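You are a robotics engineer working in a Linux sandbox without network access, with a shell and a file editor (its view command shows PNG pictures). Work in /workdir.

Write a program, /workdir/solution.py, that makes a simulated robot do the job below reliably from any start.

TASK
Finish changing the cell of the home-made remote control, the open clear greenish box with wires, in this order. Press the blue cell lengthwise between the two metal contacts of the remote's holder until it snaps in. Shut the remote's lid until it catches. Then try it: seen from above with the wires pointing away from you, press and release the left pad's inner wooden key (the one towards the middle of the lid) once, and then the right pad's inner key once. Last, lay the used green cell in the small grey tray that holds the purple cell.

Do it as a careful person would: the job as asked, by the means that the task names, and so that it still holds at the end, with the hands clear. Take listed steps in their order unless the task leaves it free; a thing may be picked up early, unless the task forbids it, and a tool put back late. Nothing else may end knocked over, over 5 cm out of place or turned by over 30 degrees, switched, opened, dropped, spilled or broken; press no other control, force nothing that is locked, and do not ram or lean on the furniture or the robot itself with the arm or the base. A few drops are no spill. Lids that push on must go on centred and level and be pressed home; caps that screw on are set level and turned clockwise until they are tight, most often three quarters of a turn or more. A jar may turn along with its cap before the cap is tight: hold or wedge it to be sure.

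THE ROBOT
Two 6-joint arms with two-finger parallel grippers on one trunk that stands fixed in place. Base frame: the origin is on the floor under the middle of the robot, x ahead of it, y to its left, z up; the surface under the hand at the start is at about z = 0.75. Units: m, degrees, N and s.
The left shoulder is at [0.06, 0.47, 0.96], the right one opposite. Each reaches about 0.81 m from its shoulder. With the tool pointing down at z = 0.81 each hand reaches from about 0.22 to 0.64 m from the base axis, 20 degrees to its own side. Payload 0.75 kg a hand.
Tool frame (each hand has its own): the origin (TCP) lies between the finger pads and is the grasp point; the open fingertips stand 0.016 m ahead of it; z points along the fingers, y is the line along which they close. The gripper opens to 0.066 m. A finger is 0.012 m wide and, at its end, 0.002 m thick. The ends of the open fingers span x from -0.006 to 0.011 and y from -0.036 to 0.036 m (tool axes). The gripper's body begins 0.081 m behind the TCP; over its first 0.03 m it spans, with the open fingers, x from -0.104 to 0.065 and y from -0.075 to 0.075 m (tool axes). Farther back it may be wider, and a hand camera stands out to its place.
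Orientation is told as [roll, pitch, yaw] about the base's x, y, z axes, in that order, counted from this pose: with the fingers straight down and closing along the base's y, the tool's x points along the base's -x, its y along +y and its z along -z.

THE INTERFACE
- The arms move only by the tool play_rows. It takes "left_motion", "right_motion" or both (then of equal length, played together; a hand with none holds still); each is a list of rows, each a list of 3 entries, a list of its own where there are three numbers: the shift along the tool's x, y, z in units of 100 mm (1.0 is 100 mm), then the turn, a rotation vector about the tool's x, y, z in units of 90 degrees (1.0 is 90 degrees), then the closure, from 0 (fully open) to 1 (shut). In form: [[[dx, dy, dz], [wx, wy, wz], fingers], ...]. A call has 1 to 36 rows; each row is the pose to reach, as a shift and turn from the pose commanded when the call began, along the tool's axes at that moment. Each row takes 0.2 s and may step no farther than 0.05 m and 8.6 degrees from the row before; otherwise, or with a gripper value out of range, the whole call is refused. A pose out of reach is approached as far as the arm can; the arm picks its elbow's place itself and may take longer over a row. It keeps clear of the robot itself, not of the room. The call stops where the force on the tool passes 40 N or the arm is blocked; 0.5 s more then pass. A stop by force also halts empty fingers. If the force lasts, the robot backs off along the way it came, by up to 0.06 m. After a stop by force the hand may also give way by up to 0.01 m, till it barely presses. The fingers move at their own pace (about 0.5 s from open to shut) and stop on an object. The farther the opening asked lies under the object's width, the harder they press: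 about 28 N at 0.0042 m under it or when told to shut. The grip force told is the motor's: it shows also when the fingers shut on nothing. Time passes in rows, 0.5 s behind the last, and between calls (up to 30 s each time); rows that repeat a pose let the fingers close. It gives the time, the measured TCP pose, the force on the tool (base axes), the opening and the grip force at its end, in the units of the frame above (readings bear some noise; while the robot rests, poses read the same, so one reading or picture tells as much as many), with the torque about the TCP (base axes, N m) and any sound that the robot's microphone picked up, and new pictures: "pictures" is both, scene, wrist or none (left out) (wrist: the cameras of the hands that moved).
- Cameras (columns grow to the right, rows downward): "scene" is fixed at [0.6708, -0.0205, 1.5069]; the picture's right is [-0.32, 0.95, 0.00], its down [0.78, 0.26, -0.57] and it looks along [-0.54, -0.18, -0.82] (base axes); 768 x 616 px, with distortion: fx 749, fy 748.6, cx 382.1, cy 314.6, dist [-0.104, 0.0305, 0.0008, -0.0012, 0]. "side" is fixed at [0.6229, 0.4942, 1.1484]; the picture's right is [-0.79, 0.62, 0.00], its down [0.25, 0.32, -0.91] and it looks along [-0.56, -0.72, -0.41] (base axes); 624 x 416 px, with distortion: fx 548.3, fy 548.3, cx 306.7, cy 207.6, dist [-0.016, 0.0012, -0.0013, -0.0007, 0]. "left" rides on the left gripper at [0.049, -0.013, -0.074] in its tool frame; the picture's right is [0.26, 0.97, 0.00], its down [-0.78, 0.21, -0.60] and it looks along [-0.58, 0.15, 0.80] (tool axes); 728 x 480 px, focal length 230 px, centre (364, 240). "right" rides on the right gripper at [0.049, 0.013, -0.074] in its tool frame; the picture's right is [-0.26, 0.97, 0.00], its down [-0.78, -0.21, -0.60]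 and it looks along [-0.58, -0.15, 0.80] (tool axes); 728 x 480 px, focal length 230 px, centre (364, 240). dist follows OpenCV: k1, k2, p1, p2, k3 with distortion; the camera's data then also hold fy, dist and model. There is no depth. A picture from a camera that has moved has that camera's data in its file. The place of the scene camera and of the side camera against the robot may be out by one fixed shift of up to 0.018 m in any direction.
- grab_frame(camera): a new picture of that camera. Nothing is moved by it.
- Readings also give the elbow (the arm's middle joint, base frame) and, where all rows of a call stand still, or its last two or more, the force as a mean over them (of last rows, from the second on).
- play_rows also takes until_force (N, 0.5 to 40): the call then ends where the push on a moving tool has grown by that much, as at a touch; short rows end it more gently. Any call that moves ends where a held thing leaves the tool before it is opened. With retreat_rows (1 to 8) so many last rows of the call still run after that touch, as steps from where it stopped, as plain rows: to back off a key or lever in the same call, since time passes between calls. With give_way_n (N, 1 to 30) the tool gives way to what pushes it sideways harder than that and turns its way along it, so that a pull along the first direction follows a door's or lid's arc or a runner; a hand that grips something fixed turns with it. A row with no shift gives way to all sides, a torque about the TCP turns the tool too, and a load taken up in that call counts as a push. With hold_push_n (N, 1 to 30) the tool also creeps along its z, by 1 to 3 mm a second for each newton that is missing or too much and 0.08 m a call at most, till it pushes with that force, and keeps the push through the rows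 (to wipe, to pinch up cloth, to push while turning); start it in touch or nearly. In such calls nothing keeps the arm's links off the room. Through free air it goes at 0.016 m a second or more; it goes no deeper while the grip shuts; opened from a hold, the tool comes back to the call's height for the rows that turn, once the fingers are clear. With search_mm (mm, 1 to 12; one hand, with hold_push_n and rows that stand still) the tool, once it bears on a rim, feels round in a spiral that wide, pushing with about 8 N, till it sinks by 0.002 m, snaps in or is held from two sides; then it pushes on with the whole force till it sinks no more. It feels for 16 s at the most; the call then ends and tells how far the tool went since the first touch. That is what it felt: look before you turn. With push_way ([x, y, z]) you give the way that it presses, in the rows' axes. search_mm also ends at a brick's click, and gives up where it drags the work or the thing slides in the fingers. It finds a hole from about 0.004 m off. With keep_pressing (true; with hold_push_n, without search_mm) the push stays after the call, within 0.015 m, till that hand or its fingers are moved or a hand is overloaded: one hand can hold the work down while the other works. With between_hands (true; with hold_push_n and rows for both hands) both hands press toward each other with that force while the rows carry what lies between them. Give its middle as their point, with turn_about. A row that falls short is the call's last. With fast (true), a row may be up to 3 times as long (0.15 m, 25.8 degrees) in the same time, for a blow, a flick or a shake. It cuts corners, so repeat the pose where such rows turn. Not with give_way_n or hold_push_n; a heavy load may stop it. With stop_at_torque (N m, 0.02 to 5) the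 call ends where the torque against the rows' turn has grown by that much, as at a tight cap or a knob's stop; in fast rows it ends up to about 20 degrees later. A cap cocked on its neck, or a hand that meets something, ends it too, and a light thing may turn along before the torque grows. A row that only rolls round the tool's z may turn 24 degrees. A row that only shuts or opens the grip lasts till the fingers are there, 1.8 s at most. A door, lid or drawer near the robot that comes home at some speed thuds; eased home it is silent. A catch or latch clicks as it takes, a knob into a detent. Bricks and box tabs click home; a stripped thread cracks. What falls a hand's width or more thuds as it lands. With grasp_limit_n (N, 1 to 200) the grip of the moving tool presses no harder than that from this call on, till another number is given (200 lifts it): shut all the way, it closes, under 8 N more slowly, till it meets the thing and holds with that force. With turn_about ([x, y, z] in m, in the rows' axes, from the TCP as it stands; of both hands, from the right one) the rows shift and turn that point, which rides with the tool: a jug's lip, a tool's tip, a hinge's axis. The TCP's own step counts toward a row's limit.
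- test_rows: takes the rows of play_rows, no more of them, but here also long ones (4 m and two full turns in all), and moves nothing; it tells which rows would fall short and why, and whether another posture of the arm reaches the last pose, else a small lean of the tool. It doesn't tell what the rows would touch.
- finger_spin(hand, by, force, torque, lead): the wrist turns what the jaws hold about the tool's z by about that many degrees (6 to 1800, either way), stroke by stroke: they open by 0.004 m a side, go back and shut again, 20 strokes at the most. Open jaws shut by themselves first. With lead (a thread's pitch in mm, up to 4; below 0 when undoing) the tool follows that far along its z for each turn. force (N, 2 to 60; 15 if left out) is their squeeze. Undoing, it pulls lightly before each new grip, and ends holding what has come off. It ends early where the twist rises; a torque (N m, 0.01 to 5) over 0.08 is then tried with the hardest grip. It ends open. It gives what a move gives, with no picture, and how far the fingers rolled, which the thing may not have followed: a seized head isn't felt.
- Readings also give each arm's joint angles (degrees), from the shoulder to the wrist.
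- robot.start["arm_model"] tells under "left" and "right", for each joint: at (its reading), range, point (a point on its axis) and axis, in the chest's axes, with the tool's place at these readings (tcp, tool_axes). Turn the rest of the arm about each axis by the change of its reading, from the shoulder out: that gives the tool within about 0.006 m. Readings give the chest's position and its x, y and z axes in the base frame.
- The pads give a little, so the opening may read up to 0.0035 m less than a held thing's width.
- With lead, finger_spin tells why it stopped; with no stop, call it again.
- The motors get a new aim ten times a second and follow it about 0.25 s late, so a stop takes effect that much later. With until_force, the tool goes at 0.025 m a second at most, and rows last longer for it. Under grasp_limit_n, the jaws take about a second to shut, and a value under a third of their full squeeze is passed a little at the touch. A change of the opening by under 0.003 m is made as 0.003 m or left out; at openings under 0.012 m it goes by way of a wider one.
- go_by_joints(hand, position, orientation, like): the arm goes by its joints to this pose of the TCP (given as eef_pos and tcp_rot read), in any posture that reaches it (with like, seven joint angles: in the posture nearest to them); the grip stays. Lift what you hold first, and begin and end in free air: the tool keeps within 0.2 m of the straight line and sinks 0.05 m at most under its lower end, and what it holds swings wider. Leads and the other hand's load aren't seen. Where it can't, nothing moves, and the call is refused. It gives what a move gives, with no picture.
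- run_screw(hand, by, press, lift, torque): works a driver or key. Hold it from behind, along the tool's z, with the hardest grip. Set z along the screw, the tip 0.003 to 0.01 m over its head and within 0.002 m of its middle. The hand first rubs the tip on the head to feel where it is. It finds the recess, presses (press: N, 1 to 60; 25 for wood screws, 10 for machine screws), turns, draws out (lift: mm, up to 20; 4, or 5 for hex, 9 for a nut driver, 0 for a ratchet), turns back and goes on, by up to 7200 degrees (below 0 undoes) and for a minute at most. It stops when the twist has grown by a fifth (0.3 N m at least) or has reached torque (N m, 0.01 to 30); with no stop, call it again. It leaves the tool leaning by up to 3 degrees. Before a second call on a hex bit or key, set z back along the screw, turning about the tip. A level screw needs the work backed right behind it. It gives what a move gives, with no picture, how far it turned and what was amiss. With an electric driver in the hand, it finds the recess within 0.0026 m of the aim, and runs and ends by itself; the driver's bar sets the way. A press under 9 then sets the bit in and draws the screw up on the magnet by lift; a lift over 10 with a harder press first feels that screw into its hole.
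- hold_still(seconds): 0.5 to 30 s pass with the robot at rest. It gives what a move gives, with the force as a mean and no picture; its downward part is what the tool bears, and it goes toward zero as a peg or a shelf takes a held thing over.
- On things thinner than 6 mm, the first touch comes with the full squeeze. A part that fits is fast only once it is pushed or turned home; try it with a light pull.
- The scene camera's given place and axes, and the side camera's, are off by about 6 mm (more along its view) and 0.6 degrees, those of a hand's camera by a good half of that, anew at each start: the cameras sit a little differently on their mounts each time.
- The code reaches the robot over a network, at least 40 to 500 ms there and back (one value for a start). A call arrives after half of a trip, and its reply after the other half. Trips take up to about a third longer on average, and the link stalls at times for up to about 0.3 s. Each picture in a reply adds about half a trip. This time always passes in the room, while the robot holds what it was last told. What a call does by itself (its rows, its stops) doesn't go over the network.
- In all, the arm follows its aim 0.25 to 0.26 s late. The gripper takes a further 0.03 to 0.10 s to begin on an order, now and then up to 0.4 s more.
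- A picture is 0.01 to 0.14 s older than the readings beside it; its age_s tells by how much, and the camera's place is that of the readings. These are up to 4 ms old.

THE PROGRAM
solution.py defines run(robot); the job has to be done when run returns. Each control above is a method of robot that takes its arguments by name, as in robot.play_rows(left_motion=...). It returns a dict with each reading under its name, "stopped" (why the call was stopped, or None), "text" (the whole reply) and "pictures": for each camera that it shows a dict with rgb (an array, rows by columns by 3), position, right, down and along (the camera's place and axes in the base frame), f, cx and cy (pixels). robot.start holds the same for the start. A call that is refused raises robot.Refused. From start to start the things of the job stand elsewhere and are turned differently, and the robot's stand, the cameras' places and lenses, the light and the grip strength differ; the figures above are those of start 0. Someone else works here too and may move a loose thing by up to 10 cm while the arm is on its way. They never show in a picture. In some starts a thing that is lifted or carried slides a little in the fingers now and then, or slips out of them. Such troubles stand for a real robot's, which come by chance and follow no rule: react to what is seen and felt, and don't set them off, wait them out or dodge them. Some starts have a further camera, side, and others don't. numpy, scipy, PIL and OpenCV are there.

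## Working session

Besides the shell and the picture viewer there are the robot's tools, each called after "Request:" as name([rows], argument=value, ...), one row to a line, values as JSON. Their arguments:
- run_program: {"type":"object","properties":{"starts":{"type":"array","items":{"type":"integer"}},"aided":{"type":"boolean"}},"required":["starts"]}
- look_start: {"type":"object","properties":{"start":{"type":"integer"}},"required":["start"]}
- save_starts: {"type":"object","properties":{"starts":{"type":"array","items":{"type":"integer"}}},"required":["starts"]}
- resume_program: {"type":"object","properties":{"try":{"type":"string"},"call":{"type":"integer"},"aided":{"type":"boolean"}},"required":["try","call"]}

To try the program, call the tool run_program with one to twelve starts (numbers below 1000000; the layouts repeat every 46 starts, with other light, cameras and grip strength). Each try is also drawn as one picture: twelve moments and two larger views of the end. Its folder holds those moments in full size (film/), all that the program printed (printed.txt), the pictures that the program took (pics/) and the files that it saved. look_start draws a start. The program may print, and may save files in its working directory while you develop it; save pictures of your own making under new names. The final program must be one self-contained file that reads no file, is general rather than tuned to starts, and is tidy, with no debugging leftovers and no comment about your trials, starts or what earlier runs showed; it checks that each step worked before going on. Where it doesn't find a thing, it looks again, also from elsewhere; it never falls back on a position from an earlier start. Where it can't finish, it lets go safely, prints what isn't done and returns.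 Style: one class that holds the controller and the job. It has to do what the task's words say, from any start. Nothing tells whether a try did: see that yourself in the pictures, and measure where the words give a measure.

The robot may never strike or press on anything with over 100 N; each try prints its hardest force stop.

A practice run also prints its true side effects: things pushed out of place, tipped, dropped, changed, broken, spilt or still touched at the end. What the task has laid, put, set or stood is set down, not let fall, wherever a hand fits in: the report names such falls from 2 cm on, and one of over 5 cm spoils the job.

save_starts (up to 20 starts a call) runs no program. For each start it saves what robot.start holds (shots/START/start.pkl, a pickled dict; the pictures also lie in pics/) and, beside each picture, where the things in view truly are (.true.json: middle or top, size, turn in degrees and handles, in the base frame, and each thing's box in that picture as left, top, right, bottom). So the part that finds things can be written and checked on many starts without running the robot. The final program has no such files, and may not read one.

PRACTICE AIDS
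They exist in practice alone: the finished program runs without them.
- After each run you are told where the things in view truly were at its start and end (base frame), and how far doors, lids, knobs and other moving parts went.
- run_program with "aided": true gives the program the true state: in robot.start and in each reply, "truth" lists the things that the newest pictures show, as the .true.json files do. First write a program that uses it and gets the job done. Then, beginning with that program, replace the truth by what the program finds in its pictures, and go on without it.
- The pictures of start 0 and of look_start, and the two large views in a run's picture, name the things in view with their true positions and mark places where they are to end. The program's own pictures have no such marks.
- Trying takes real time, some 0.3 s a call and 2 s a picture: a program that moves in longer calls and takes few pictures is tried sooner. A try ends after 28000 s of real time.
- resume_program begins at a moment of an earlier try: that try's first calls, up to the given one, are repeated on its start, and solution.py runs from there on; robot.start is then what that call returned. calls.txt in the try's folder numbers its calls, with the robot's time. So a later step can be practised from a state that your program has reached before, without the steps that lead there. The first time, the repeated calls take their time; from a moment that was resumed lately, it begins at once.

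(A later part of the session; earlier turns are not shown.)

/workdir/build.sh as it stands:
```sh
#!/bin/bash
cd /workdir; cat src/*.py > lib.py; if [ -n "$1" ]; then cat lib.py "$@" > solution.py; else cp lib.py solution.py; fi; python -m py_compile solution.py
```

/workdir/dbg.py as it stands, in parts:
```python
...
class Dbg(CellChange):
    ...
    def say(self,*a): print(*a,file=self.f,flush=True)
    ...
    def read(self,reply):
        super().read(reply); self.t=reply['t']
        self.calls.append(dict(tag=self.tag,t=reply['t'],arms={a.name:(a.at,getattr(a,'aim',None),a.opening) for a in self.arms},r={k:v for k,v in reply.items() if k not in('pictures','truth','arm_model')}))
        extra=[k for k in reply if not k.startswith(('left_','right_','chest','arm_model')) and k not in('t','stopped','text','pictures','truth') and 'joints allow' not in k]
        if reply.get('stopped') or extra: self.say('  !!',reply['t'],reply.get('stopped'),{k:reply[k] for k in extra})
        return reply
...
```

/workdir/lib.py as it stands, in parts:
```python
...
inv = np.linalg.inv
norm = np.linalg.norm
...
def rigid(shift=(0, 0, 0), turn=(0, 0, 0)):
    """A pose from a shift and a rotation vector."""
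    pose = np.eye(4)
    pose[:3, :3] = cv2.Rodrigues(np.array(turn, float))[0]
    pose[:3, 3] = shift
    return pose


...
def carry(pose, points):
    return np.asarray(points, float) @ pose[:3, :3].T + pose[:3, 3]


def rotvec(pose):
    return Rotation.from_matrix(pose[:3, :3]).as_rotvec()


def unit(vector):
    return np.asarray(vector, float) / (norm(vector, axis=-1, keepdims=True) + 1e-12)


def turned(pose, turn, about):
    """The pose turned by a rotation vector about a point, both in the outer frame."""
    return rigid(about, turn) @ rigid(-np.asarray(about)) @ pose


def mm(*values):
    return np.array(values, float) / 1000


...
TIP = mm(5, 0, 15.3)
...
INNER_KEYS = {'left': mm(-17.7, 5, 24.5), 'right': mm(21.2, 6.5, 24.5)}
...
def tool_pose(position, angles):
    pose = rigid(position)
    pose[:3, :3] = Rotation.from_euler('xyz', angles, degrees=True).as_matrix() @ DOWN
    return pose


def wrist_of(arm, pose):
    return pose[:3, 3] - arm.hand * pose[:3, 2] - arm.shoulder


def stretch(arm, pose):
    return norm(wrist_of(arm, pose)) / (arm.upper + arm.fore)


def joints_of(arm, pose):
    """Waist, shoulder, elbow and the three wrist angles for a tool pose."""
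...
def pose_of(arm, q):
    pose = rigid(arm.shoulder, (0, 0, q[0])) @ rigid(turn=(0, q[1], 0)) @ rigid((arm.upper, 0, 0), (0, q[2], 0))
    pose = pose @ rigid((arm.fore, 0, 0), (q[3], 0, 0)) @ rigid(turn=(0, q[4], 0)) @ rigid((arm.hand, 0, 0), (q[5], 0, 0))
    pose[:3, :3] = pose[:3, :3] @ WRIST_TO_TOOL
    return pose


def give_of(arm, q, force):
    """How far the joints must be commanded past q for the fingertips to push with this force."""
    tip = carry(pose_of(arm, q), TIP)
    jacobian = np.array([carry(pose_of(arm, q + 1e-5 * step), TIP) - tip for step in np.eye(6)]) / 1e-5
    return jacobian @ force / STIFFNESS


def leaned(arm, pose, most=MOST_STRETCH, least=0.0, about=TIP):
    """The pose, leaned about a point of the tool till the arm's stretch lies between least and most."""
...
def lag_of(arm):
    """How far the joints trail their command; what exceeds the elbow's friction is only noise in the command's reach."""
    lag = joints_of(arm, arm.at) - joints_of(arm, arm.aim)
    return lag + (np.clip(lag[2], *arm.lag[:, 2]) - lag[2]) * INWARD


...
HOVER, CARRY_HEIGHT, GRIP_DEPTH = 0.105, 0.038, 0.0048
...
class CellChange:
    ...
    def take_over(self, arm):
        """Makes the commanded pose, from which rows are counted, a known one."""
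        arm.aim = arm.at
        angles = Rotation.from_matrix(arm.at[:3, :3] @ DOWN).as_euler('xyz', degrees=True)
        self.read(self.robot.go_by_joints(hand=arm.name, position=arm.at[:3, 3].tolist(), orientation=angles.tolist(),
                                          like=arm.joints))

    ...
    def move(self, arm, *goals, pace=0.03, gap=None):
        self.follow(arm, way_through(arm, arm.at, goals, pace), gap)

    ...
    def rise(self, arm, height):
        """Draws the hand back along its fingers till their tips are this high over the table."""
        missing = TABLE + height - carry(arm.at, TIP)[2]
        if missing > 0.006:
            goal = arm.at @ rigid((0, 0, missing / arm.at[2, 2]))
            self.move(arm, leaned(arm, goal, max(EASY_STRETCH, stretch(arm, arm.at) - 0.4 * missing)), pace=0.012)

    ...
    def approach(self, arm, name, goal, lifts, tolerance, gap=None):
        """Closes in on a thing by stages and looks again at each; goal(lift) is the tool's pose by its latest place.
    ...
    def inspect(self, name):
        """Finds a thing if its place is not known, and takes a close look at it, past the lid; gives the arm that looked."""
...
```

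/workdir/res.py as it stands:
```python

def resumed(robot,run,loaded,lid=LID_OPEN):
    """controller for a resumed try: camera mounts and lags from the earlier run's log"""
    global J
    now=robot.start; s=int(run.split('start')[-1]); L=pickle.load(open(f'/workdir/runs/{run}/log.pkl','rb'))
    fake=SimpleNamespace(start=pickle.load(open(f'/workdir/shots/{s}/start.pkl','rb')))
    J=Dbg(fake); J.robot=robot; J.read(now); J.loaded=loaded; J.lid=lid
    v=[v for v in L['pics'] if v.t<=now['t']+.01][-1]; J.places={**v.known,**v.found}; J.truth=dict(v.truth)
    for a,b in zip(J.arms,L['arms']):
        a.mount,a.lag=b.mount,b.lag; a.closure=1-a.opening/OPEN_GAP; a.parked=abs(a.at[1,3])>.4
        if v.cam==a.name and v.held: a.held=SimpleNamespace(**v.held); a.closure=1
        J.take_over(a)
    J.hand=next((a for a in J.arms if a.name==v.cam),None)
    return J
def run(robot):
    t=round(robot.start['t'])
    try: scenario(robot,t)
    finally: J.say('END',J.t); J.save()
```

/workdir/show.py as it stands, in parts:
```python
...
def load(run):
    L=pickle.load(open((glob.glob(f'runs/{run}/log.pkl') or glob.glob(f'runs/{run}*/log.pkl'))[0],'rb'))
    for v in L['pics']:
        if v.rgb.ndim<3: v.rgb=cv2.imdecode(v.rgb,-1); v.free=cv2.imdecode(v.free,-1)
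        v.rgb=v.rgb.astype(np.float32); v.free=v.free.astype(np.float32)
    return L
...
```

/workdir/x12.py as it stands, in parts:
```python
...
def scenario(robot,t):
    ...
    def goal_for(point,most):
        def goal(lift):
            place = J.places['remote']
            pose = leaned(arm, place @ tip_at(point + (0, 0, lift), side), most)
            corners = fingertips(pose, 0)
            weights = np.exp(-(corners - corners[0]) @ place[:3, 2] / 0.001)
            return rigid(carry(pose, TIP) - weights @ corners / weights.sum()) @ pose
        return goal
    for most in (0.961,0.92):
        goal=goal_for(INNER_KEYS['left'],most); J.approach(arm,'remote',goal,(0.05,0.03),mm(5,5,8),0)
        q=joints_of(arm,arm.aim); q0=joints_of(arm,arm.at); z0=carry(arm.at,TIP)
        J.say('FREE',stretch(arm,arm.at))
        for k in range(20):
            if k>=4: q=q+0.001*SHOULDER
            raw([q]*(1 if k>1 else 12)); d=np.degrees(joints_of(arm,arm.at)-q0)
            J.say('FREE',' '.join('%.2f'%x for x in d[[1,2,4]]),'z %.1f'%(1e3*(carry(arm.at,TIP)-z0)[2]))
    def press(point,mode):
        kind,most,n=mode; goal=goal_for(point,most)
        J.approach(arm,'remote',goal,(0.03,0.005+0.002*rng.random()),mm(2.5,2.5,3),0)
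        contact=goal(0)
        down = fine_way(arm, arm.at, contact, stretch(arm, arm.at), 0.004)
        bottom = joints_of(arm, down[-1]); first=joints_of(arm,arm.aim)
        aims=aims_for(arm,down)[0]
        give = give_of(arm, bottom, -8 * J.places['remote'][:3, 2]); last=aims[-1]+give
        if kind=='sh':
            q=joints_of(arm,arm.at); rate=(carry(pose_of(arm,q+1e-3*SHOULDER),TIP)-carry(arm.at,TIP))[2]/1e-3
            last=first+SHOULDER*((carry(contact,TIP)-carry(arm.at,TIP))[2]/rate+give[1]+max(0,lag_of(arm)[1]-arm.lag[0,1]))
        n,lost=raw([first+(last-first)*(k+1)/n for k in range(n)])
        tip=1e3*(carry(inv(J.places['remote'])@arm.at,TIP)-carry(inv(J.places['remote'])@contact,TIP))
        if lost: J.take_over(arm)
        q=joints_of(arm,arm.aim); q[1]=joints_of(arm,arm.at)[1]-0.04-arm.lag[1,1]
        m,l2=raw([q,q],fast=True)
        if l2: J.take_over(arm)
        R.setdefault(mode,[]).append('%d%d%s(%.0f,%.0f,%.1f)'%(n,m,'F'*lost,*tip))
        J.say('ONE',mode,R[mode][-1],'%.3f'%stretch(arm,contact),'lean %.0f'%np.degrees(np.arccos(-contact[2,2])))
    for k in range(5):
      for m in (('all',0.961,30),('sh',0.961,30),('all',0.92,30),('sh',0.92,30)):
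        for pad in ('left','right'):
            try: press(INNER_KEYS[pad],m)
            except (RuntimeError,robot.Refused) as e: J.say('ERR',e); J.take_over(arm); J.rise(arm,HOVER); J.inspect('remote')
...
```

Request:
run_program(starts=[32])

```text
start 32: the program ran to its end; ended at 152 s after 157 calls; force stops 0; side effects: none; picture: runs/034_start32/film.png
truly, at the start (base frame, m): remote control middle [0.435, -0.034, 0.76], turned -126.0 degrees; remote control lid middle [0.386, 0.003, 0.792], turned to 120.2 degrees (shut 0.0, open 125.0); left pad inner key middle [0.39, 0.021, 0.795], slid to -0.0 (shut 0.0, open 0.002); right pad inner key middle [0.366, -0.011, 0.797], slid to -0.0 (shut 0.0, open 0.002); lithium cell middle [0.29, 0.106, 0.757], turned -118.0 degrees; cell tray top [0.39, 0.15, 0.753], turned -90.0 degrees; near gear motor flag middle [0.398, -0.128, 0.755], turned to 0.0 degrees (shut 0.0, open 360.0); lithium cell middle [0.35, -0.12, 0.757], turned -90.0 degrees; lithium cell middle [0.414, 0.15, 0.761], turned -89.0 degrees; near gear motor middle [0.42, -0.135, 0.755], turned 75.0 degrees; left pad forward key middle [0.392, 0.036, 0.808], slid to -0.0 (shut 0.0, open 0.002); cell tray middle [0.39, 0.15, 0.757], turned -90.0 degrees; near small motor middle [0.428, -0.116, 0.758], turned 57.0 degrees; near small motor flag middle [0.424, -0.113, 0.758], turned to 0.0 degrees (shut 0.0, open 360.0); left pad outer key middle [0.406, 0.044, 0.797], slid to -0.0 (shut 0.0, open 0.002); right pad outer key middle [0.351, -0.031, 0.796], slid to -0.0 (shut 0.0, open 0.002)
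truly, at the end (base frame, m): remote control middle [0.435, -0.034, 0.76], turned -126.0 degrees; remote control lid middle [0.386, 0.003, 0.792], turned to 120.2 degrees (shut 0.0, open 125.0); left pad inner key middle [0.39, 0.021, 0.795], slid to -0.0 (shut 0.0, open 0.002); right pad inner key middle [0.366, -0.011, 0.797], slid to -0.0 (shut 0.0, open 0.002); lithium cell middle [0.29, 0.106, 0.757], turned -118.0 degrees; cell tray top [0.39, 0.15, 0.753], turned -90.0 degrees; left pad forward key middle [0.392, 0.036, 0.808], slid to -0.0 (shut 0.0, open 0.002); left pad outer key middle [0.406, 0.044, 0.797], slid to -0.0 (shut 0.0, open 0.002); left pad reverse key middle [0.403, 0.029, 0.785], slid to -0.0 (shut 0.0, open 0.002); right pad reverse switch plunger middle [0.409, -0.057, 0.764], slid to -0.0 (shut 0.0, open 0.001); right pad forward key middle [0.353, -0.017, 0.809], slid to -0.0 (shut 0.0, open 0.002); right pad reverse key middle [0.364, -0.025, 0.785], slid to -0.0 (shut 0.0, open 0.002); right pad outer switch plunger middle [0.415, -0.072, 0.764], slid to -0.0 (shut 0.0, open 0.001); right pad outer key middle [0.351, -0.031, 0.796], slid to -0.0 (shut 0.0, open 0.002); far gear motor flag middle [0.484, -0.108, 0.755], turned to -0.0 degrees (shut 0.0, open 360.0); near small motor flag middle [0.424, -0.113, 0.758], turned to 0.0 degrees (shut 0.0, open 360.0)
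truly, parts that move: remote control lid turns from 0 (shut) to 125 (open) degrees: 120.2 at the start, 120.2 to 120.2 on the way, 120.2 at the end; left pad inner key slides from 0 (shut) to 2 (open) mm: -0 at the start, -0 to -0 on the way, -0 at the end; right pad inner key slides from 0 (shut) to 2 (open) mm: -0 at the start, -0 to -0 on the way, -0 at the end; near gear motor flag turns from 0 (shut) to 360 (open) degrees: 0 at the start, 0 to 0 on the way, 0 at the end; left pad forward key slides from 0 (shut) to 2 (open) mm: -0 at the start, -0 to -0 on the way, -0 at the end; near small motor flag turns from 0 (shut) to 360 (open) degrees: 0 at the start, 0 to 0 on the way, 0 at the end; left pad outer key slides from 0 (shut) to 2 (open) mm: -0 at the start, -0 to -0 on the way, -0 at the end; right pad outer key slides from 0 (shut) to 2 (open) mm: -0 at the start, -0 to -0 on the way, -0 at the end
```

```bash
cd /workdir; grep -v move runs/034_start32/log.txt
```

```text
still
   1  0.32  0.37  0.44  0.40  0.48  0.47  0.41  0.47  0.55  0.56  0.52  0.51  0.51  0.48  0.46  0.58  0.58  0.58
   2  0.21  0.15  0.04  0.17  0.08  0.15  0.32  0.24  0.13  0.17  0.28  0.35  0.36  0.47  0.52  0.29  0.30  0.31
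   4  0.08  0.16  0.27  0.18  0.26  0.20  0.08  0.17  0.28  0.23  0.15  0.10  0.09  0.01 -0.02  0.17  0.16  0.14
roll
   1  0.88  0.84  0.84  0.85  0.95  0.88  0.89  0.89  0.94  1.03  1.10  1.00  1.04  1.00  1.00  0.97  1.00  1.00
   2 -0.22 -0.11 -0.10 -0.10 -0.29 -0.13 -0.13 -0.13 -0.23 -0.20  0.26  0.77  0.67  0.77  0.77  0.80  0.75  0.75
   4  0.55  0.42  0.41  0.40  0.56  0.40  0.39  0.39  0.49  0.46 -0.07 -0.40 -0.29 -0.40 -0.40 -0.41 -0.38 -0.38
shoulder
   1  0.76  0.69  0.62  0.66  0.57  0.45  0.54  0.60  0.59  0.56  0.53  0.44  0.51  0.49  0.42  0.32  0.24  0.72
   2  0.46  0.52  0.58  0.49  0.61  0.74  0.66  0.43  0.43  0.38  0.35  0.51  0.30  0.26  0.66  0.83  0.87  0.23
   4 -0.09 -0.14 -0.19 -0.27 -0.36 -0.43 -0.00  0.26  0.21  0.24  0.23 -0.17  0.04  0.05 -0.34 -0.46 -0.48  0.26
shoulder again
   1  0.66  0.58  0.49  0.54  0.52  0.75  0.79  0.77  0.73  0.65  0.71  0.60  0.48  0.46  0.63  0.85  0.76  0.79
   2  0.27  0.38  0.50  0.90  0.87  0.07 -0.11 -0.15 -0.13 -0.01  0.27  0.44  0.59  0.56  0.35 -0.00  0.18  0.01
   4  0.05 -0.17 -0.26 -0.69 -0.64  0.38  0.46  0.45  0.35  0.26 -0.06 -0.19 -0.28 -0.29 -0.03  0.31 -0.05  0.11
shoulder 4 rows
   1  0.72  0.61  0.66  0.66  0.57  0.67  0.55  0.55  0.53  0.46  0.38  0.84  0.95  0.88  0.90  0.81  0.79  0.81
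   2  0.31  0.45  0.31  0.25  0.38  0.15  0.75  0.72  0.69  0.77  0.91  0.04 -0.13 -0.05 -0.13  0.01  0.00 -0.06
   4  0.19  0.03  0.00  0.07 -0.17 -0.02 -0.50 -0.44 -0.46 -0.52 -0.64  0.35  0.41  0.29  0.21  0.10  0.01  0.06
shoulder tiny
   1  0.62  0.60  0.63  0.59  0.67  0.64  0.65  0.63  0.67  0.71  0.71  0.64  0.62  0.62  0.67  0.70  0.68  0.68
   2  0.50  0.57  0.55  0.68  0.55  0.61  0.63  0.64  0.61  0.54  0.57  0.73  0.79  0.81  0.73  0.70  0.75  0.76
   4 -0.25 -0.31 -0.32 -0.42 -0.31 -0.35 -0.38 -0.39 -0.53 -0.44 -0.47 -0.57 -0.62 -0.65 -0.54 -0.55 -0.59 -0.60
shoulder big
   1  1.01  0.73  0.62  0.66  0.63  0.69  0.67  0.77  0.93  1.00  0.98  0.75  0.61  0.90  0.68  1.14  0.92  0.71
   2 -0.07 -0.07  0.25  0.27  0.34  0.27  0.31  0.06 -0.08 -0.32 -0.18 -0.23 -0.06  0.07  0.00 -0.38 -0.21 -0.05
   4  0.07 -0.08 -0.45 -0.42 -0.48 -0.39 -0.42 -0.28  0.05  0.08  0.03 -0.19 -0.36 -0.01 -0.08  0.13 -0.25 -0.14
by joints 151.6
   1  0.80  0.70  0.66  0.53  0.38  0.70  0.69  0.61  0.60  0.42  0.72  0.60  0.54  0.45
   2  0.09  0.33  0.64  0.69  0.81  0.25  0.06  0.03  0.25  0.77  0.16  0.20  0.13  0.33
   4  0.01 -0.11 -0.28 -0.31 -0.39  0.29  0.38  0.30 -0.01 -0.40  0.36  0.25  0.27 -0.10
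```

```bash
cd /workdir; python3 - <<'E'
import pickle,numpy as np
from lib import *
L=pickle.load(open('runs/033_start32/log.pkl','rb')); arm=L['arms'][1]
for c in L['calls'][4:27]:
    at,aim,_=c['arms']['right']; r=c['r']
    print(r['t'],r['right_joint angles'],r['right_eef_pos'],r['right_tcp_rot'],np.degrees(joints_of(arm,at))[[1,2,4]].round(2))
E
```

```text
133.7 [49.6, 52.8, 0.0, 47.6, -8.2, 78.4, -2.2] [0.4539, -0.0507, 0.8417] [-8.1, -0.8, 53.4] [-25.97  36.46  78.29]
135.1 [48.0, 54.2, 0.0, 44.8, 0.2, 76.8, -6.1] [0.4541, -0.0317, 0.8412] [-0.2, -4.3, 54.0] [-24.58  33.6   76.69]
136.7 [47.7, 56.9, 0.0, 43.6, 1.3, 76.1, -6.3] [0.4547, -0.0305, 0.8199] [0.9, -3.5, 53.6] [-21.84  32.35  76.11]
139.9 [47.6, 56.9, 0.0, 43.5, 1.4, 76.1, -6.3] [0.4553, -0.0304, 0.8202] [0.9, -3.6, 53.6] [-21.82  32.24  76.1 ]
142.9 [47.6, 57.0, 0.0, 43.3, 1.4, 76.3, -6.3] [0.4555, -0.0305, 0.8204] [1.0, -3.6, 53.6] [-21.79  32.16  76.17]
143.8 [47.6, 57.0, 0.0, 43.3, 1.4, 76.3, -6.3] [0.4556, -0.0304, 0.8204] [1.0, -3.6, 53.6] [-21.75  32.06  76.21]
144.6 [47.6, 57.0, 0.0, 43.3, 1.4, 76.3, -6.3] [0.4556, -0.0304, 0.8205] [1.0, -3.6, 53.6] [-21.75  32.05  76.23]
145.4 [47.6, 57.1, 0.0, 43.2, 1.4, 76.3, -6.3] [0.4557, -0.0304, 0.8202] [1.0, -3.6, 53.6] [-21.71  32.03  76.21]
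146.2 [47.6, 57.1, 0.0, 43.2, 1.4, 76.3, -6.3] [0.4558, -0.0304, 0.8202] [1.0, -3.6, 53.5] [-21.69  31.99  76.23]
147.0 [47.6, 57.2, 0.0, 43.2, 1.4, 76.3, -6.3] [0.4555, -0.0305, 0.8193] [1.0, -3.5, 53.5] [-21.61  32.    76.23]
147.8 [47.6, 57.2, 0.0, 43.3, 1.4, 76.0, -6.3] [0.4559, -0.0301, 0.8184] [0.9, -3.7, 53.5] [-21.6   32.18  75.84]
148.6 [47.6, 57.2, 0.0, 43.3, 1.4, 75.9, -6.3] [0.4558, -0.0302, 0.8181] [0.9, -3.7, 53.5] [-21.63  32.29  75.76]
149.4 [47.6, 57.2, 0.0, 43.3, 1.4, 75.9, -6.3] [0.4559, -0.0302, 0.8178] [0.9, -3.7, 53.5] [-21.59  32.27  75.74]
150.2 [47.6, 57.6, 0.0, 42.9, 1.4, 76.5, -6.3] [0.4552, -0.0312, 0.8163] [1.0, -3.2, 53.5] [-21.31  31.98  76.25]
151.0 [47.6, 57.6, 0.0, 42.9, 1.4, 76.5, -6.3] [0.4553, -0.0311, 0.8164] [1.0, -3.2, 53.5] [-21.26  31.88  76.31]
151.8 [47.6, 57.7, 0.0, 42.8, 1.4, 76.5, -6.3] [0.4553, -0.0312, 0.816] [1.0, -3.1, 53.5] [-21.14  31.72  76.45]
152.6 [47.5, 57.7, 0.0, 42.9, 1.4, 76.3, -6.3] [0.4557, -0.0306, 0.8158] [1.0, -3.3, 53.5] [-21.12  31.72  76.23]
153.4 [47.5, 57.7, 0.0, 42.9, 1.4, 76.3, -6.3] [0.4556, -0.0307, 0.8156] [1.0, -3.3, 53.5] [-21.16  31.83  76.16]
154.2 [47.5, 57.7, 0.0, 43.4, 1.4, 75.9, -6.3] [0.4552, -0.0312, 0.8127] [1.0, -3.2, 53.5] [-21.07  32.21  75.78]
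155.0 [47.5, 57.7, 0.0, 43.4, 1.4, 75.8, -6.3] [0.4551, -0.0313, 0.8124] [1.0, -3.2, 53.5] [-21.1   32.32  75.7 ]
155.8 [47.5, 57.8, 0.0, 43.4, 1.4, 76.0, -6.3] [0.455, -0.0318, 0.8122] [1.0, -3.0, 53.5] [-21.    32.16  75.96]
156.7 [47.5, 58.0, 0.0, 42.9, 1.4, 76.6, -6.3] [0.4547, -0.0321, 0.812] [1.1, -2.7, 53.5] [-20.76  31.72  76.47]
157.4 [47.5, 58.1, 0.0, 42.9, 1.4, 76.6, -6.3] [0.4548, -0.0321, 0.8119] [1.1, -2.7, 53.5] [-20.73  31.68  76.48]
```

```bash
cd /workdir; cat > x13.py <<'E'
def run(robot):
    global J
    J=Dbg(robot); arm=J.arms[1]; J.take_over(arm)
    def raw(last,**k):
        row=inv(arm.aim)@last
        r=J.read(robot.play_rows(**{arm.name+'_motion':[[(row[:3,3]*10).tolist(),(rotvec(row)*2/np.pi).tolist(),1.0]]},pictures='none',**k)); arm.aim=last; return r
    P=leaned(arm,tool_pose((0.5,0.02,0.86),(0,0,30)),0.961,0.961); J.say('lean',np.degrees(np.arccos(-P[2,2])))
    out=unit(wrist_of(arm,P)*(1,1,0))
    def series(name,step,n=22):
        J.move(arm,rigid((0,0,0.04))@P); J.move(arm,P); o=[]; q0=np.array(arm.joints)[[1,3,5]]; A=arm.at
        for k in range(n):
            raw(step(arm.aim)); d=(arm.at-A)[:3,3]*1e3
            o.append([*(np.array(arm.joints)[[1,3,5]]-q0),d@out,d[2]])
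        o=np.array(o); J.say(name)
        for j,n in enumerate('sewrz'): J.say(' ',n,' '.join('%4.0f'%(10*x) for x in o[:,j]))
    series('tool z',lambda T:T@rigid((0,0,0.0004)))
    series('base z',lambda T:rigid((0,0,-0.0004))@T)
    series('radial',lambda T:rigid(0.0002*out)@T)
    series('turn',lambda T:turned(T,np.radians(0.08)*np.cross((0,0,1),out),T[:3,3]))
E
./build.sh dbg.py x13.py
```

```text
(no output)
```

Request:
run_program(starts=[32], aided=true)

```text
start 32: the program ran to its end; ended at 86 s after 97 calls; force stops 0; side effects: none; picture: runs/035_start32/film.png
truly, at the start (base frame, m): remote control middle [0.435, -0.034, 0.76], turned -126.0 degrees; remote control lid middle [0.386, 0.003, 0.792], turned to 120.2 degrees (shut 0.0, open 125.0); left pad inner key middle [0.39, 0.021, 0.795], slid to -0.0 (shut 0.0, open 0.002); right pad inner key middle [0.366, -0.011, 0.797], slid to -0.0 (shut 0.0, open 0.002); lithium cell middle [0.29, 0.106, 0.757], turned -118.0 degrees; cell tray top [0.39, 0.15, 0.753], turned -90.0 degrees; near gear motor flag middle [0.398, -0.128, 0.755], turned to 0.0 degrees (shut 0.0, open 360.0); lithium cell middle [0.35, -0.12, 0.757], turned -90.0 degrees; lithium cell middle [0.414, 0.15, 0.761], turned -89.0 degrees; near gear motor middle [0.42, -0.135, 0.755], turned 75.0 degrees; left pad forward key middle [0.392, 0.036, 0.808], slid to -0.0 (shut 0.0, open 0.002); cell tray middle [0.39, 0.15, 0.757], turned -90.0 degrees; near small motor middle [0.428, -0.116, 0.758], turned 57.0 degrees; near small motor flag middle [0.424, -0.113, 0.758], turned to 0.0 degrees (shut 0.0, open 360.0); left pad outer key middle [0.406, 0.044, 0.797], slid to -0.0 (shut 0.0, open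 0.002); right pad outer key middle [0.351, -0.031, 0.796], slid to -0.0 (shut 0.0, open 0.002)
truly, at the end (base frame, m): remote control middle [0.435, -0.034, 0.76], turned -126.0 degrees; remote control lid middle [0.386, 0.003, 0.792], turned to 120.2 degrees (shut 0.0, open 125.0); left pad inner key middle [0.39, 0.021, 0.795], slid to -0.0 (shut 0.0, open 0.002); right pad inner key middle [0.366, -0.011, 0.797], slid to -0.0 (shut 0.0, open 0.002); lithium cell middle [0.29, 0.106, 0.757], turned -118.0 degrees; cell tray top [0.39, 0.15, 0.753], turned -90.0 degrees; left pad outer switch plunger middle [0.467, -0.002, 0.764], slid to -0.0 (shut 0.0, open 0.001); left pad forward switch plunger middle [0.469, -0.02, 0.764], slid to -0.0 (shut 0.0, open 0.001); left pad outer key middle [0.406, 0.044, 0.797], slid to -0.0 (shut 0.0, open 0.002); left pad forward key middle [0.392, 0.036, 0.808], slid to -0.0 (shut 0.0, open 0.002); left pad reverse key middle [0.403, 0.029, 0.785], slid to -0.0 (shut 0.0, open 0.002); far small motor flag middle [0.568, -0.007, 0.758], turned to -0.0 degrees (shut 0.0, open 360.0); far small motor middle [0.572, -0.009, 0.758], turned 60.0 degrees; green and black wire middle [0.557, -0.069, 0.76]; blue and red wire middle [0.55, -0.075, 0.759]; right pad forward key middle [0.353, -0.017, 0.809], slid to -0.0 (shut 0.0, open 0.002)
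truly, parts that move: remote control lid turns from 0 (shut) to 125 (open) degrees: 120.2 at the start, 120.2 to 120.2 on the way, 120.2 at the end; left pad inner key slides from 0 (shut) to 2 (open) mm: -0 at the start, -0 to -0 on the way, -0 at the end; right pad inner key slides from 0 (shut) to 2 (open) mm: -0 at the start, -0 to -0 on the way, -0 at the end; near gear motor flag turns from 0 (shut) to 360 (open) degrees: 0 at the start, 0 to 0 on the way, 0 at the end; left pad forward key slides from 0 (shut) to 2 (open) mm: -0 at the start, -0 to -0 on the way, -0 at the end; near small motor flag turns from 0 (shut) to 360 (open) degrees: 0 at the start, 0 to 0 on the way, 0 at the end; left pad outer key slides from 0 (shut) to 2 (open) mm: -0 at the start, -0 to -0 on the way, -0 at the end; right pad outer key slides from 0 (shut) to 2 (open) mm: -0 at the start, -0 to -0 on the way, -0 at the end
```

```bash
cd /workdir; grep -v move runs/035_start32/log.txt
```

```text
lean 22.465305268374408
tool z
  s    3    3    3    3    5    5    5    6    6    6    6    7    7    7   11   11   12   12   12   12   12   16
  e    5    5    5    5    5    5    4    4    4    4    3    3    3    3    0   -1   -1   -1   -2   -2   -2   -6
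  w   -5   -5   -5   -5   -6   -6   -6   -6   -6   -6   -6   -6   -6   -6   -6   -6   -6   -6   -6   -6   -6   -6
  r  -11  -12  -12  -10  -13  -12  -10  -10  -10   -8   -7   -7   -6   -6   -2   -2    1    1    1    2    4   13
  z  -56  -58  -60  -61  -76  -76  -76  -80  -81  -84  -85  -87  -88  -88 -116 -115 -114 -115 -115 -116 -117 -129
base z
  s    0    0    1    1    1    1    1    2    2    2    2    4    4    4    5    6    6    6    6    6    7    7
  e    3    3    3    3    3    3    3    4    4    4    4    4    4    4    4    4    4    5    5    5    5    5
  w   -3   -3   -4   -5   -5   -5   -5   -6   -6   -7   -8   -8   -8  -10  -10  -10  -10  -10  -12  -12  -12  -13
  r   -3   -3    0    0    0   -0   -2   -2   -2    5    4    0    1    7    5    4    4    4    8    8    7    7
  z  -18  -19  -20  -23  -28  -32  -34  -36  -38  -40  -43  -62  -63  -63  -69  -82  -84  -86  -85  -88 -100 -102
radial
  s    3    3    7    7    7    7    7    8    8    8    8   11   11   11   11   12   12   16   16   17   17   22
  e    2    2   -4   -5   -4   -4   -4   -5   -5   -5   -6  -12  -12  -13  -13  -14  -14  -22  -22  -23  -23  -32
  w    2    2    5    2    2    2    2    2    2    2    3    6    6    6    6    7    7   10   10   10   10   14
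  r  -20  -18  -11   -1   -1   -2   -1    0    0    1   -0   10   11   12   13   14   15   26   27   28   29   40
  z  -45  -44  -52  -51  -54  -56  -55  -55  -54  -54  -55  -49  -48  -47  -46  -49  -48  -53  -52  -51  -51  -59
turn
  s    4    4    4    4    7    7    7    7    7    8   13   13   13   13   14   14   14   23   24   24   24   24
  e    0    0    0    0   -4   -5   -5   -6   -6   -6  -17  -18  -18  -19  -19  -19  -20  -41  -42  -42  -41  -41
  w    3    3    3    3    6    7    7    7    7    8   20   21   21   21   21   21   21   40   40   40   40   40
  r  -15  -15  -15  -14  -15  -16  -14  -13  -13  -12  -21  -20  -19  -18  -17  -16  -16  -15  -13  -13  -14  -15
  z  -47  -48  -49  -50  -54  -53  -52  -51  -51  -52  -54  -54  -54  -53  -53  -53  -53  -48  -48  -50  -53  -55
```

```bash
cd /workdir; python3 - <<'E'
s=open('x12.py').read()
a=s.index("    for most in (0.961,0.92):"); 
s=s[:a]+'''    def press(point,mode):
        kind,n=mode; goal=goal_for(point,0.961)
        J.approach(arm,'remote',goal,(0.03,0.005+0.002*rng.random()),mm(2.5,2.5,3),0)
        contact=goal(0); first=joints_of(arm,arm.aim); q=joints_of(arm,arm.at)
        h=(carry(arm.at,TIP)-carry(contact,TIP))[2]
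        way={'V':np.array([0,1,0,0,-1,0.]),'W':np.array([0,1,0.35,0,-0.4,0])}[kind]
        rate=-(carry(pose_of(arm,q+1e-3*way),TIP)-carry(arm.at,TIP))[2]/1e-3
        last=first+way*(h/rate+give_of(arm,q,(0,0,-8))[1]*(0.8 if kind=='W' else 1)+max(0,lag_of(arm)[1]-arm.lag[0,1]))
        n,lost=raw([first+(last-first)*(k+1)/n for k in range(n)]+[last]*(n<3),fast=n==1)
        tip=1e3*(carry(inv(J.places['remote'])@arm.at,TIP)-carry(inv(J.places['remote'])@contact,TIP))
        if lost: J.take_over(arm)
        q=joints_of(arm,arm.aim); q[1]=joints_of(arm,arm.at)[1]-0.04-arm.lag[1,1]
        m,l2=raw([q,q],fast=True)
        if l2: J.take_over(arm)
        R.setdefault(mode,[]).append('%d%d%s(%.0f,%.0f,%.1f)'%(n,m,'F'*lost,*tip))
        J.say('ONE',mode,R[mode][-1],'%.3f'%stretch(arm,contact),'lean %.0f'%np.degrees(np.arccos(-contact[2,2])))
    for k in range(4):
      for m in (('V',24),('W',24),('V',5),('W',5),('V',1),('W',1)):
        for pad in ('left','right'):
            try: press(INNER_KEYS[pad],m)
            except (RuntimeError,robot.Refused) as e: J.say('ERR',e); J.take_over(arm); J.rise(arm,HOVER); J.inspect('remote')
    for m in R: J.say('RES',m,*R[m])
'''
open('x14.py','w').write(s)
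E
./build.sh dbg.py res.py x14.py
```

```text
(no output)
```

Request:
resume_program(try="028_start32", call=107, aided=true)

```text
start 32: the program ran to its end; ended at 529 s after 351 calls; force stops 0; side effects: none; picture: runs/036_start32/film.png
truly, at the start (base frame, m): remote control middle [0.435, -0.034, 0.76], turned -126.0 degrees; remote control lid middle [0.386, 0.003, 0.792], turned to 120.2 degrees (shut 0.0, open 125.0); left pad inner key middle [0.39, 0.021, 0.795], slid to -0.0 (shut 0.0, open 0.002); right pad inner key middle [0.366, -0.011, 0.797], slid to -0.0 (shut 0.0, open 0.002); lithium cell middle [0.29, 0.106, 0.757], turned -118.0 degrees; cell tray top [0.39, 0.15, 0.753], turned -90.0 degrees; near gear motor flag middle [0.398, -0.128, 0.755], turned to 0.0 degrees (shut 0.0, open 360.0); lithium cell middle [0.35, -0.12, 0.757], turned -90.0 degrees; lithium cell middle [0.414, 0.15, 0.761], turned -89.0 degrees; near gear motor middle [0.42, -0.135, 0.755], turned 75.0 degrees; left pad forward key middle [0.392, 0.036, 0.808], slid to -0.0 (shut 0.0, open 0.002); cell tray middle [0.39, 0.15, 0.757], turned -90.0 degrees; near small motor middle [0.428, -0.116, 0.758], turned 57.0 degrees; near small motor flag middle [0.424, -0.113, 0.758], turned to 0.0 degrees (shut 0.0, open 360.0); left pad outer key middle [0.406, 0.044, 0.797], slid to -0.0 (shut 0.0, open 0.002); right pad outer key middle [0.351, -0.031, 0.796], slid to -0.0 (shut 0.0, open 0.002)
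truly, at the end (base frame, m): remote control middle [0.536, 0.067, 0.76], turned -129.0 degrees; remote control lid middle [0.535, 0.068, 0.77], turned to -0.0 degrees (shut 0.0, open 125.0); left pad inner key middle [0.551, 0.078, 0.775], slid to -0.0 (shut 0.0, open 0.002); right pad inner key middle [0.527, 0.045, 0.775], slid to -0.0 (shut 0.0, open 0.002); lithium cell middle [0.29, 0.106, 0.757], turned -118.0 degrees; cell tray top [0.39, 0.15, 0.753], turned -90.0 degrees; right pad forward key middle [0.53, 0.027, 0.775], slid to -0.0 (shut 0.0, open 0.002); right pad reverse key middle [0.509, 0.045, 0.775], slid to -0.0 (shut 0.0, open 0.002); right pad outer key middle [0.511, 0.026, 0.775], slid to -0.0 (shut 0.0, open 0.002); left pad forward key middle [0.571, 0.079, 0.775], slid to -0.0 (shut 0.0, open 0.002); lithium cell middle [0.519, 0.08, 0.759], turned -129.0 degrees; left pad reverse key middle [0.55, 0.096, 0.775], slid to -0.0 (shut 0.0, open 0.002); left pad outer key middle [0.57, 0.099, 0.775], slid to -0.0 (shut 0.0, open 0.002); far small motor flag middle [0.591, 0.006, 0.758], turned to 1386992.8 degrees (shut 0.0, open 360.0); far small motor middle [0.594, 0.001, 0.758], turned 32.0 degrees; green and black wire middle [0.531, -0.067, 0.754]
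truly, parts that move: remote control lid turns from 0 (shut) to 125 (open) degrees: 120.2 at the start, -0 to 120.2 on the way, -0 at the end; left pad inner key slides from 0 (shut) to 2 (open) mm: -0 at the start, -0 to 1.5 on the way, -0 at the end; right pad inner key slides from 0 (shut) to 2 (open) mm: -0 at the start, -0 to 1.5 on the way, -0 at the end; near gear motor flag turns from 0 (shut) to 360 (open) degrees: 0 at the start, 0 to 0 on the way, 0 at the end; left pad forward key slides from 0 (shut) to 2 (open) mm: -0 at the start, -0 to -0 on the way, -0 at the end; near small motor flag turns from 0 (shut) to 360 (open) degrees: 0 at the start, 0 to 672514 on the way, 672514 at the end; left pad outer key slides from 0 (shut) to 2 (open) mm: -0 at the start, -0 to -0 on the way, -0 at the end; right pad outer key slides from 0 (shut) to 2 (open) mm: -0 at the start, -0 to -0 on the way, -0 at the end
```

```bash
cd /workdir; grep -h "RES\|ERR" runs/036_start32/log.txt | cut -c1-260 | uniq -c; grep ONE runs/036_start32/log.txt | tail -2
```

```text
      1 RES ('V', 24) 20(-6,1,0.8) 20(-3,3,0.8) 40(-5,0,0.2) 20(-8,1,1.1) 40(-8,-0,0.4) 20(-8,1,0.6) 40(-6,1,0.3) 40(-7,0,-2.8)
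      1 RES ('W', 24) 40(-2,-1,0.4) 40(-1,-0,0.8) 20(-0,1,0.3) 20(-2,1,0.6) 20(-3,-2,0.3) 20(-3,3,0.2) 20(-3,-1,0.4) 20(-4,-0,0.2)
      1 RES ('V', 5) 20(-6,-0,0.5) 20(-4,1,0.9) 20(-7,-0,0.4) 20(-7,1,0.9) 20(-5,1,0.1) 20(-9,0,0.8) 40(-7,-2,0.2) 40(-7,1,-3.1)
      1 RES ('W', 5) 20(-1,1,0.6) 20(-1,2,0.8) 20(-3,0,0.5) 20(-1,-0,0.5) 20(-4,-1,0.5) 20(-4,-0,-0.3) 20(-3,-2,0.1) 20(-4,-1,-0.1)
      1 RES ('V', 1) 40(-6,0,0.6) 22(-3,2,0.5) 20(-7,-1,0.4) 20(-7,1,0.4) 20(-7,-1,0.4) 20(-8,0,0.2) 20(-5,1,0.2) 20(-7,-0,0.3)
      1 RES ('W', 1) 40(-1,0,0.2) 20(-1,2,0.7) 20(-4,-1,0.9) 20(-0,1,0.3) 20(-1,-2,0.2) 20(-0,0,0.2) 20(-2,1,-0.0) 40(-3,1,0.7)
ONE ('W', 1) 20(-2,1,-0.0) 0.966 lean 46
ONE ('W', 1) 40(-3,1,0.7) 0.968 lean 33
```

```bash
cd /workdir; python3 - <<'E'
import pickle,numpy as np
L=pickle.load(open('runs/036_start32/log.pkl','rb'))
n=0
for i,c in enumerate(L['calls']):
    r=c['r']
    if r.get('heard'):
        if n==0: print(r['text'])
        n+=1
        p=L['calls'][i-1]['r']
        if n<26: print(r['heard'].count('click'),np.round(np.array(r['right_joint angles'])-p['right_joint angles'],1),r['right_force'],p['right_force'],r['right_torque'])
E
```

```text
t: 140.8
left_eef_pos: [0.2974, 0.4204, 0.9973]
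left_tcp_rot: [-0.2, 0.6, 0.0]
left_force: [-1.4, 0.6, 2.3]
left_torque: [-0.01, -0.01, 0.02]
left_opening: 0.0659
left_grip_force: 0.1
left_joint angles: [11.5, -20.3, 0.0, 122.8, 0.3, 78.1, 11.4]
left_elbow: [0.013, 0.48, 1.2622]
right_eef_pos: [0.458, -0.0281, 0.7913]
right_tcp_rot: [0.7, -4.3, 53.6]
right_force: [-14.9, -16.1, 11.9]
right_torque: [-0.46, 0.27, 0.05]
right_opening: 0.0
right_grip_force: 24.9
right_joint angles: [47.6, 59.5, 0.0, 44.2, 1.2, 72.2, -6.4]
right_elbow: [0.2549, -0.257, 1.061]
right joints allow a turn about the tool's z of: [180.0, -160.0]
chest position: [-0.0001, -0.0001, 0.9602]
chest axes: [[1.0, 0.0, 0.0002], [0.0, 1.0, 0.0], [-0.0002, 0.0, 1.0]]
heard: click, click
2 [-0.1  1.   0.  -0.6  0.  -1.3  0. ] [-14.9, -16.1, 11.9] [-19.0, -18.6, 2.6] [-0.46, 0.27, 0.05]
2 [ 0.   0.9  0.  -0.7  0.  -0.6  0. ] [-15.9, -18.2, 11.3] [-17.4, -19.0, 2.4] [-0.27, 0.14, 0.04]
4 [ 0.1  0.5  0.  -0.3  0.  -0.8  0. ] [-5.8, -8.2, 9.1] [-18.1, -21.9, 3.2] [-0.08, 0.16, 0.02]
4 [ 0.1  0.4  0.  -0.2  0.  -0.5  0. ] [7.3, 8.1, 14.6] [-17.3, -18.4, 1.4] [-0.38, 0.39, 0.0]
2 [ 0.   0.9  0.  -0.3  0.  -1.7  0.1] [-9.9, -13.0, 14.5] [-9.2, -10.8, 3.2] [-0.35, 0.4, 0.01]
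2 [ 0.   0.7  0.  -0.4  0.  -0.9  0. ] [-16.2, -19.2, 11.5] [-19.9, -21.5, 2.0] [-0.35, 0.36, 0.06]
2 [ 0.   0.6  0.  -0.1  0.  -0.6  0. ] [-10.4, -12.6, 12.0] [-19.5, -21.6, 3.2] [-0.23, 0.34, -0.01]
2 [ 0.   0.7  0.   0.1  0.  -0.6  0. ] [2.0, 2.0, 14.4] [-14.7, -16.7, 1.9] [-0.17, 0.21, -0.04]
4 [ 0.1  0.8  0.  -0.3  0.  -1.8  0. ] [-17.2, -20.3, 12.2] [-17.6, -20.0, 3.2] [-0.37, 0.33, 0.0]
2 [ 0.   0.7  0.  -0.2  0.1 -1.3  0. ] [-17.5, -19.3, 13.3] [-22.2, -22.6, 0.8] [-0.44, 0.3, -0.01]
2 [ 0.  -2.   0.   0.   0.1 -0.5  0. ] [1.0, 1.3, -7.0] [-17.5, -19.3, 13.3] [0.21, -0.32, 0.02]
4 [ 0.   0.3  0.   0.   0.  -0.6  0. ] [7.6, 9.0, 14.7] [-23.0, -24.6, 2.2] [-0.36, 0.32, -0.03]
2 [ 0.   0.5  0.   0.  -0.1 -0.5  0. ] [-9.6, -10.9, 11.8] [-16.3, -17.6, 3.0] [-0.06, 0.17, 0.01]
4 [ 0.   1.1  0.  -0.8  0.  -1.3  0. ] [-13.2, -14.7, 11.5] [-17.8, -20.6, 1.6] [-0.28, 0.39, 0.0]
2 [ 0.1  0.4  0.  -0.1  0.  -2.1  0. ] [-6.1, -7.0, 14.0] [-13.6, -15.8, 2.9] [-0.41, 0.32, 0.02]
2 [ 0.   1.   0.  -1.  -0.1  0.1  0. ] [-12.8, -16.1, 6.3] [-22.3, -25.7, 1.8] [0.22, -0.13, 0.01]
2 [ 0.   0.4  0.   0.3 -0.1 -0.7  0. ] [8.2, 8.4, 13.7] [-18.2, -18.8, 1.8] [-0.34, 0.43, -0.05]
2 [ 0.1  1.   0.  -0.4  0.  -1.6  0. ] [-17.9, -21.0, 12.7] [-20.7, -24.8, 1.5] [-0.35, 0.36, -0.01]
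2 [ 0.   0.8  0.  -0.4  0.  -2.   0. ] [-16.0, -18.6, 12.9] [-19.7, -22.9, 3.3] [-0.25, 0.34, 0.03]
2 [ 0.   0.4  0.   0.4 -0.1 -1.3  0. ] [-8.6, -10.7, 11.5] [-12.7, -15.0, 4.3] [0.08, 0.05, 0.0]
2 [ 0.   0.6  0.  -0.1  0.  -0.5  0.1] [-1.5, -1.9, 12.4] [-21.8, -24.6, 1.6] [-0.23, 0.34, -0.03]
2 [ 0.   0.8  0.  -0.4  0.  -1.6 -0.1] [-17.6, -20.0, 12.6] [-20.9, -23.4, 2.9] [-0.42, 0.26, -0.01]
2 [ 0.   0.8  0.  -0.3  0.  -2.   0. ] [-17.8, -19.4, 13.0] [-20.1, -23.1, 4.0] [-0.32, 0.41, -0.02]
2 [ 0.   0.6  0.  -0.1  0.  -1.4  0. ] [4.9, 4.6, 11.5] [-20.5, -22.7, 3.7] [-0.28, 0.31, 0.02]
2 [ 0.   0.8  0.  -0.6 -0.1  0.   0. ] [-5.9, -7.9, 13.4] [-21.9, -24.8, 1.6] [-0.3, 0.38, 0.01]
```

```bash
cd /workdir; python3 - <<'E'
s=open('x12.py').read()
a=s.index("    for most in (0.961,0.92):"); 
s=s[:a]+'''    home=J.places['remote'].copy(); rng=np.random.default_rng(t); D=[]
    def drag_back():
        d=(home-J.places['remote'])[:3,3]*(1,1,0)
        if norm(d)<0.015: return
        goal=goal_for(mm(2,5,20),0.95); J.approach(arm,'remote',goal,(0.03,0.012),mm(3,3,4),0)
        J.move(arm,goal(-0.004),pace=0.004); J.move(arm,leaned(arm,rigid(1.3*d)@goal(-0.004),0.95),pace=0.005)
        J.places['remote']=rigid(d)@J.places['remote']; J.rise(arm,0.07); J.inspect('remote')
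    def press(pad):
        e,w,n,pre=rng.choice([0.15,0.35,0.6]),rng.choice([-0.4,0]),rng.choice([2,3,4,6,9]),rng.choice([0,1]); most=rng.choice([0.961,0.935])
        goal=goal_for(INNER_KEYS[pad],most); e0=len(J.heard)
        J.approach(arm,'remote',goal,(0.03,0.005+0.006*rng.random()+0.002*pre),mm(2.5,2.5,3),0)
        if pre: raw([joints_of(arm,arm.aim)+np.radians([0,0,0.5,0,-0.25,0])])
        early=J.heard[e0:].count('click')
        contact=goal(0); first=joints_of(arm,arm.aim); q=joints_of(arm,arm.at)
        h=(carry(arm.at,TIP)-carry(contact,TIP))[2]
        way=np.array([0,1,e,0,w,0])
        rate=-(carry(pose_of(arm,q+1e-3*way),TIP)-carry(arm.at,TIP))[2]/1e-3
        last=first+way*(h/rate+give_of(arm,q,(0,0,-8))[1]*0.85+max(0,lag_of(arm)[1]-arm.lag[0,1]))
        j0=np.array(arm.joints); lag=np.degrees(joints_of(arm,arm.at)-first)
        c,lost=raw([first+(last-first)*(k+1)/n for k in range(n)])
        tip=1e3*(carry(inv(J.places['remote'])@arm.at,TIP)-carry(inv(J.places['remote'])@contact,TIP))
        dj=np.array(arm.joints)-j0; F=J.calls[-1]['r'][arm.name+'_force']
        if lost: J.take_over(arm)
        q=joints_of(arm,arm.aim); q[1]=joints_of(arm,arm.at)[1]-0.04-arm.lag[1,1]
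        m,l2=raw([q,q],fast=True)
        if l2: J.take_over(arm)
        D.append(dict(pad=pad,e=e,w=w,n=n,pre=pre,most=most,h=h*1e3,c=c,m=m,lost=lost,early=early,tip=tip,dj=dj,lag=lag,F=F,total=np.degrees((last-first)[1]),stretch=stretch(arm,contact),lean=np.degrees(np.arccos(-contact[2,2]))))
        pickle.dump(D,open('presses.pkl','wb')); del J.pics[:]
    for k in range(80):
        for pad in ('left','right'):
            try: drag_back(); press(pad)
            except (RuntimeError,robot.Refused) as e: J.say('ERR',e); J.take_over(arm); J.rise(arm,HOVER); J.inspect('remote')
'''
open('x15.py','w').write(s)
E
cat > pa.py <<'E'
import pickle,sys,glob,numpy as np
D=[dict(d,run=r) for r in sys.argv[1:] for f in glob.glob(f'runs/{r}*/presses.pkl') for d in pickle.load(open(f,'rb'))]
print(len(D),'early',sum(d['early']>0 for d in D),'lost',sum(d['lost'] for d in D),'none',sum(d['c']==0 for d in D),'release',sum(d['m']>0 for d in D))
D=[d for d in D if d['c'] and not d['early']]
def tab(name,f,bins=None):
    v=np.array([f(d) for d in D]); b=np.array([d['c']>2 for d in D])
    if bins: 
        ed=np.quantile(v,np.linspace(0,1,bins+1)); k=np.clip(np.searchsorted(ed,v,'right')-1,0,bins-1)
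        print(name,' '.join('[%.2f) %d/%d'%(ed[i],b[k==i].sum(),(k==i).sum()) for i in range(bins)))
    else: print(name,' '.join('%s: %d/%d'%(x,b[v==x].sum(),(v==x).sum()) for x in sorted(set(v))))
for k in D[0]:
    if np.ndim(D[0][k])==0 and k not in('c','m','early','lost'): tab(k,lambda d:d[k],4 if len({d[k] for d in D})>9 else None)
tab('speed',lambda d:d['total']/d['n']*50,5)
for n,i in(('dsh',1),('del',3),('dwr',5)): tab(n,lambda d:d['dj'][i],4)
for n,i in(('lagsh',1),('lagel',2),('lagwr',4)): tab(n,lambda d:d['lag'][i],4)
for i in range(3): tab('tip%d'%i,lambda d:d['tip'][i],4)
tab('Fz',lambda d:d['F'][2],4)
E
./build.sh dbg.py res.py x15.py
```

```text
(no output)
```

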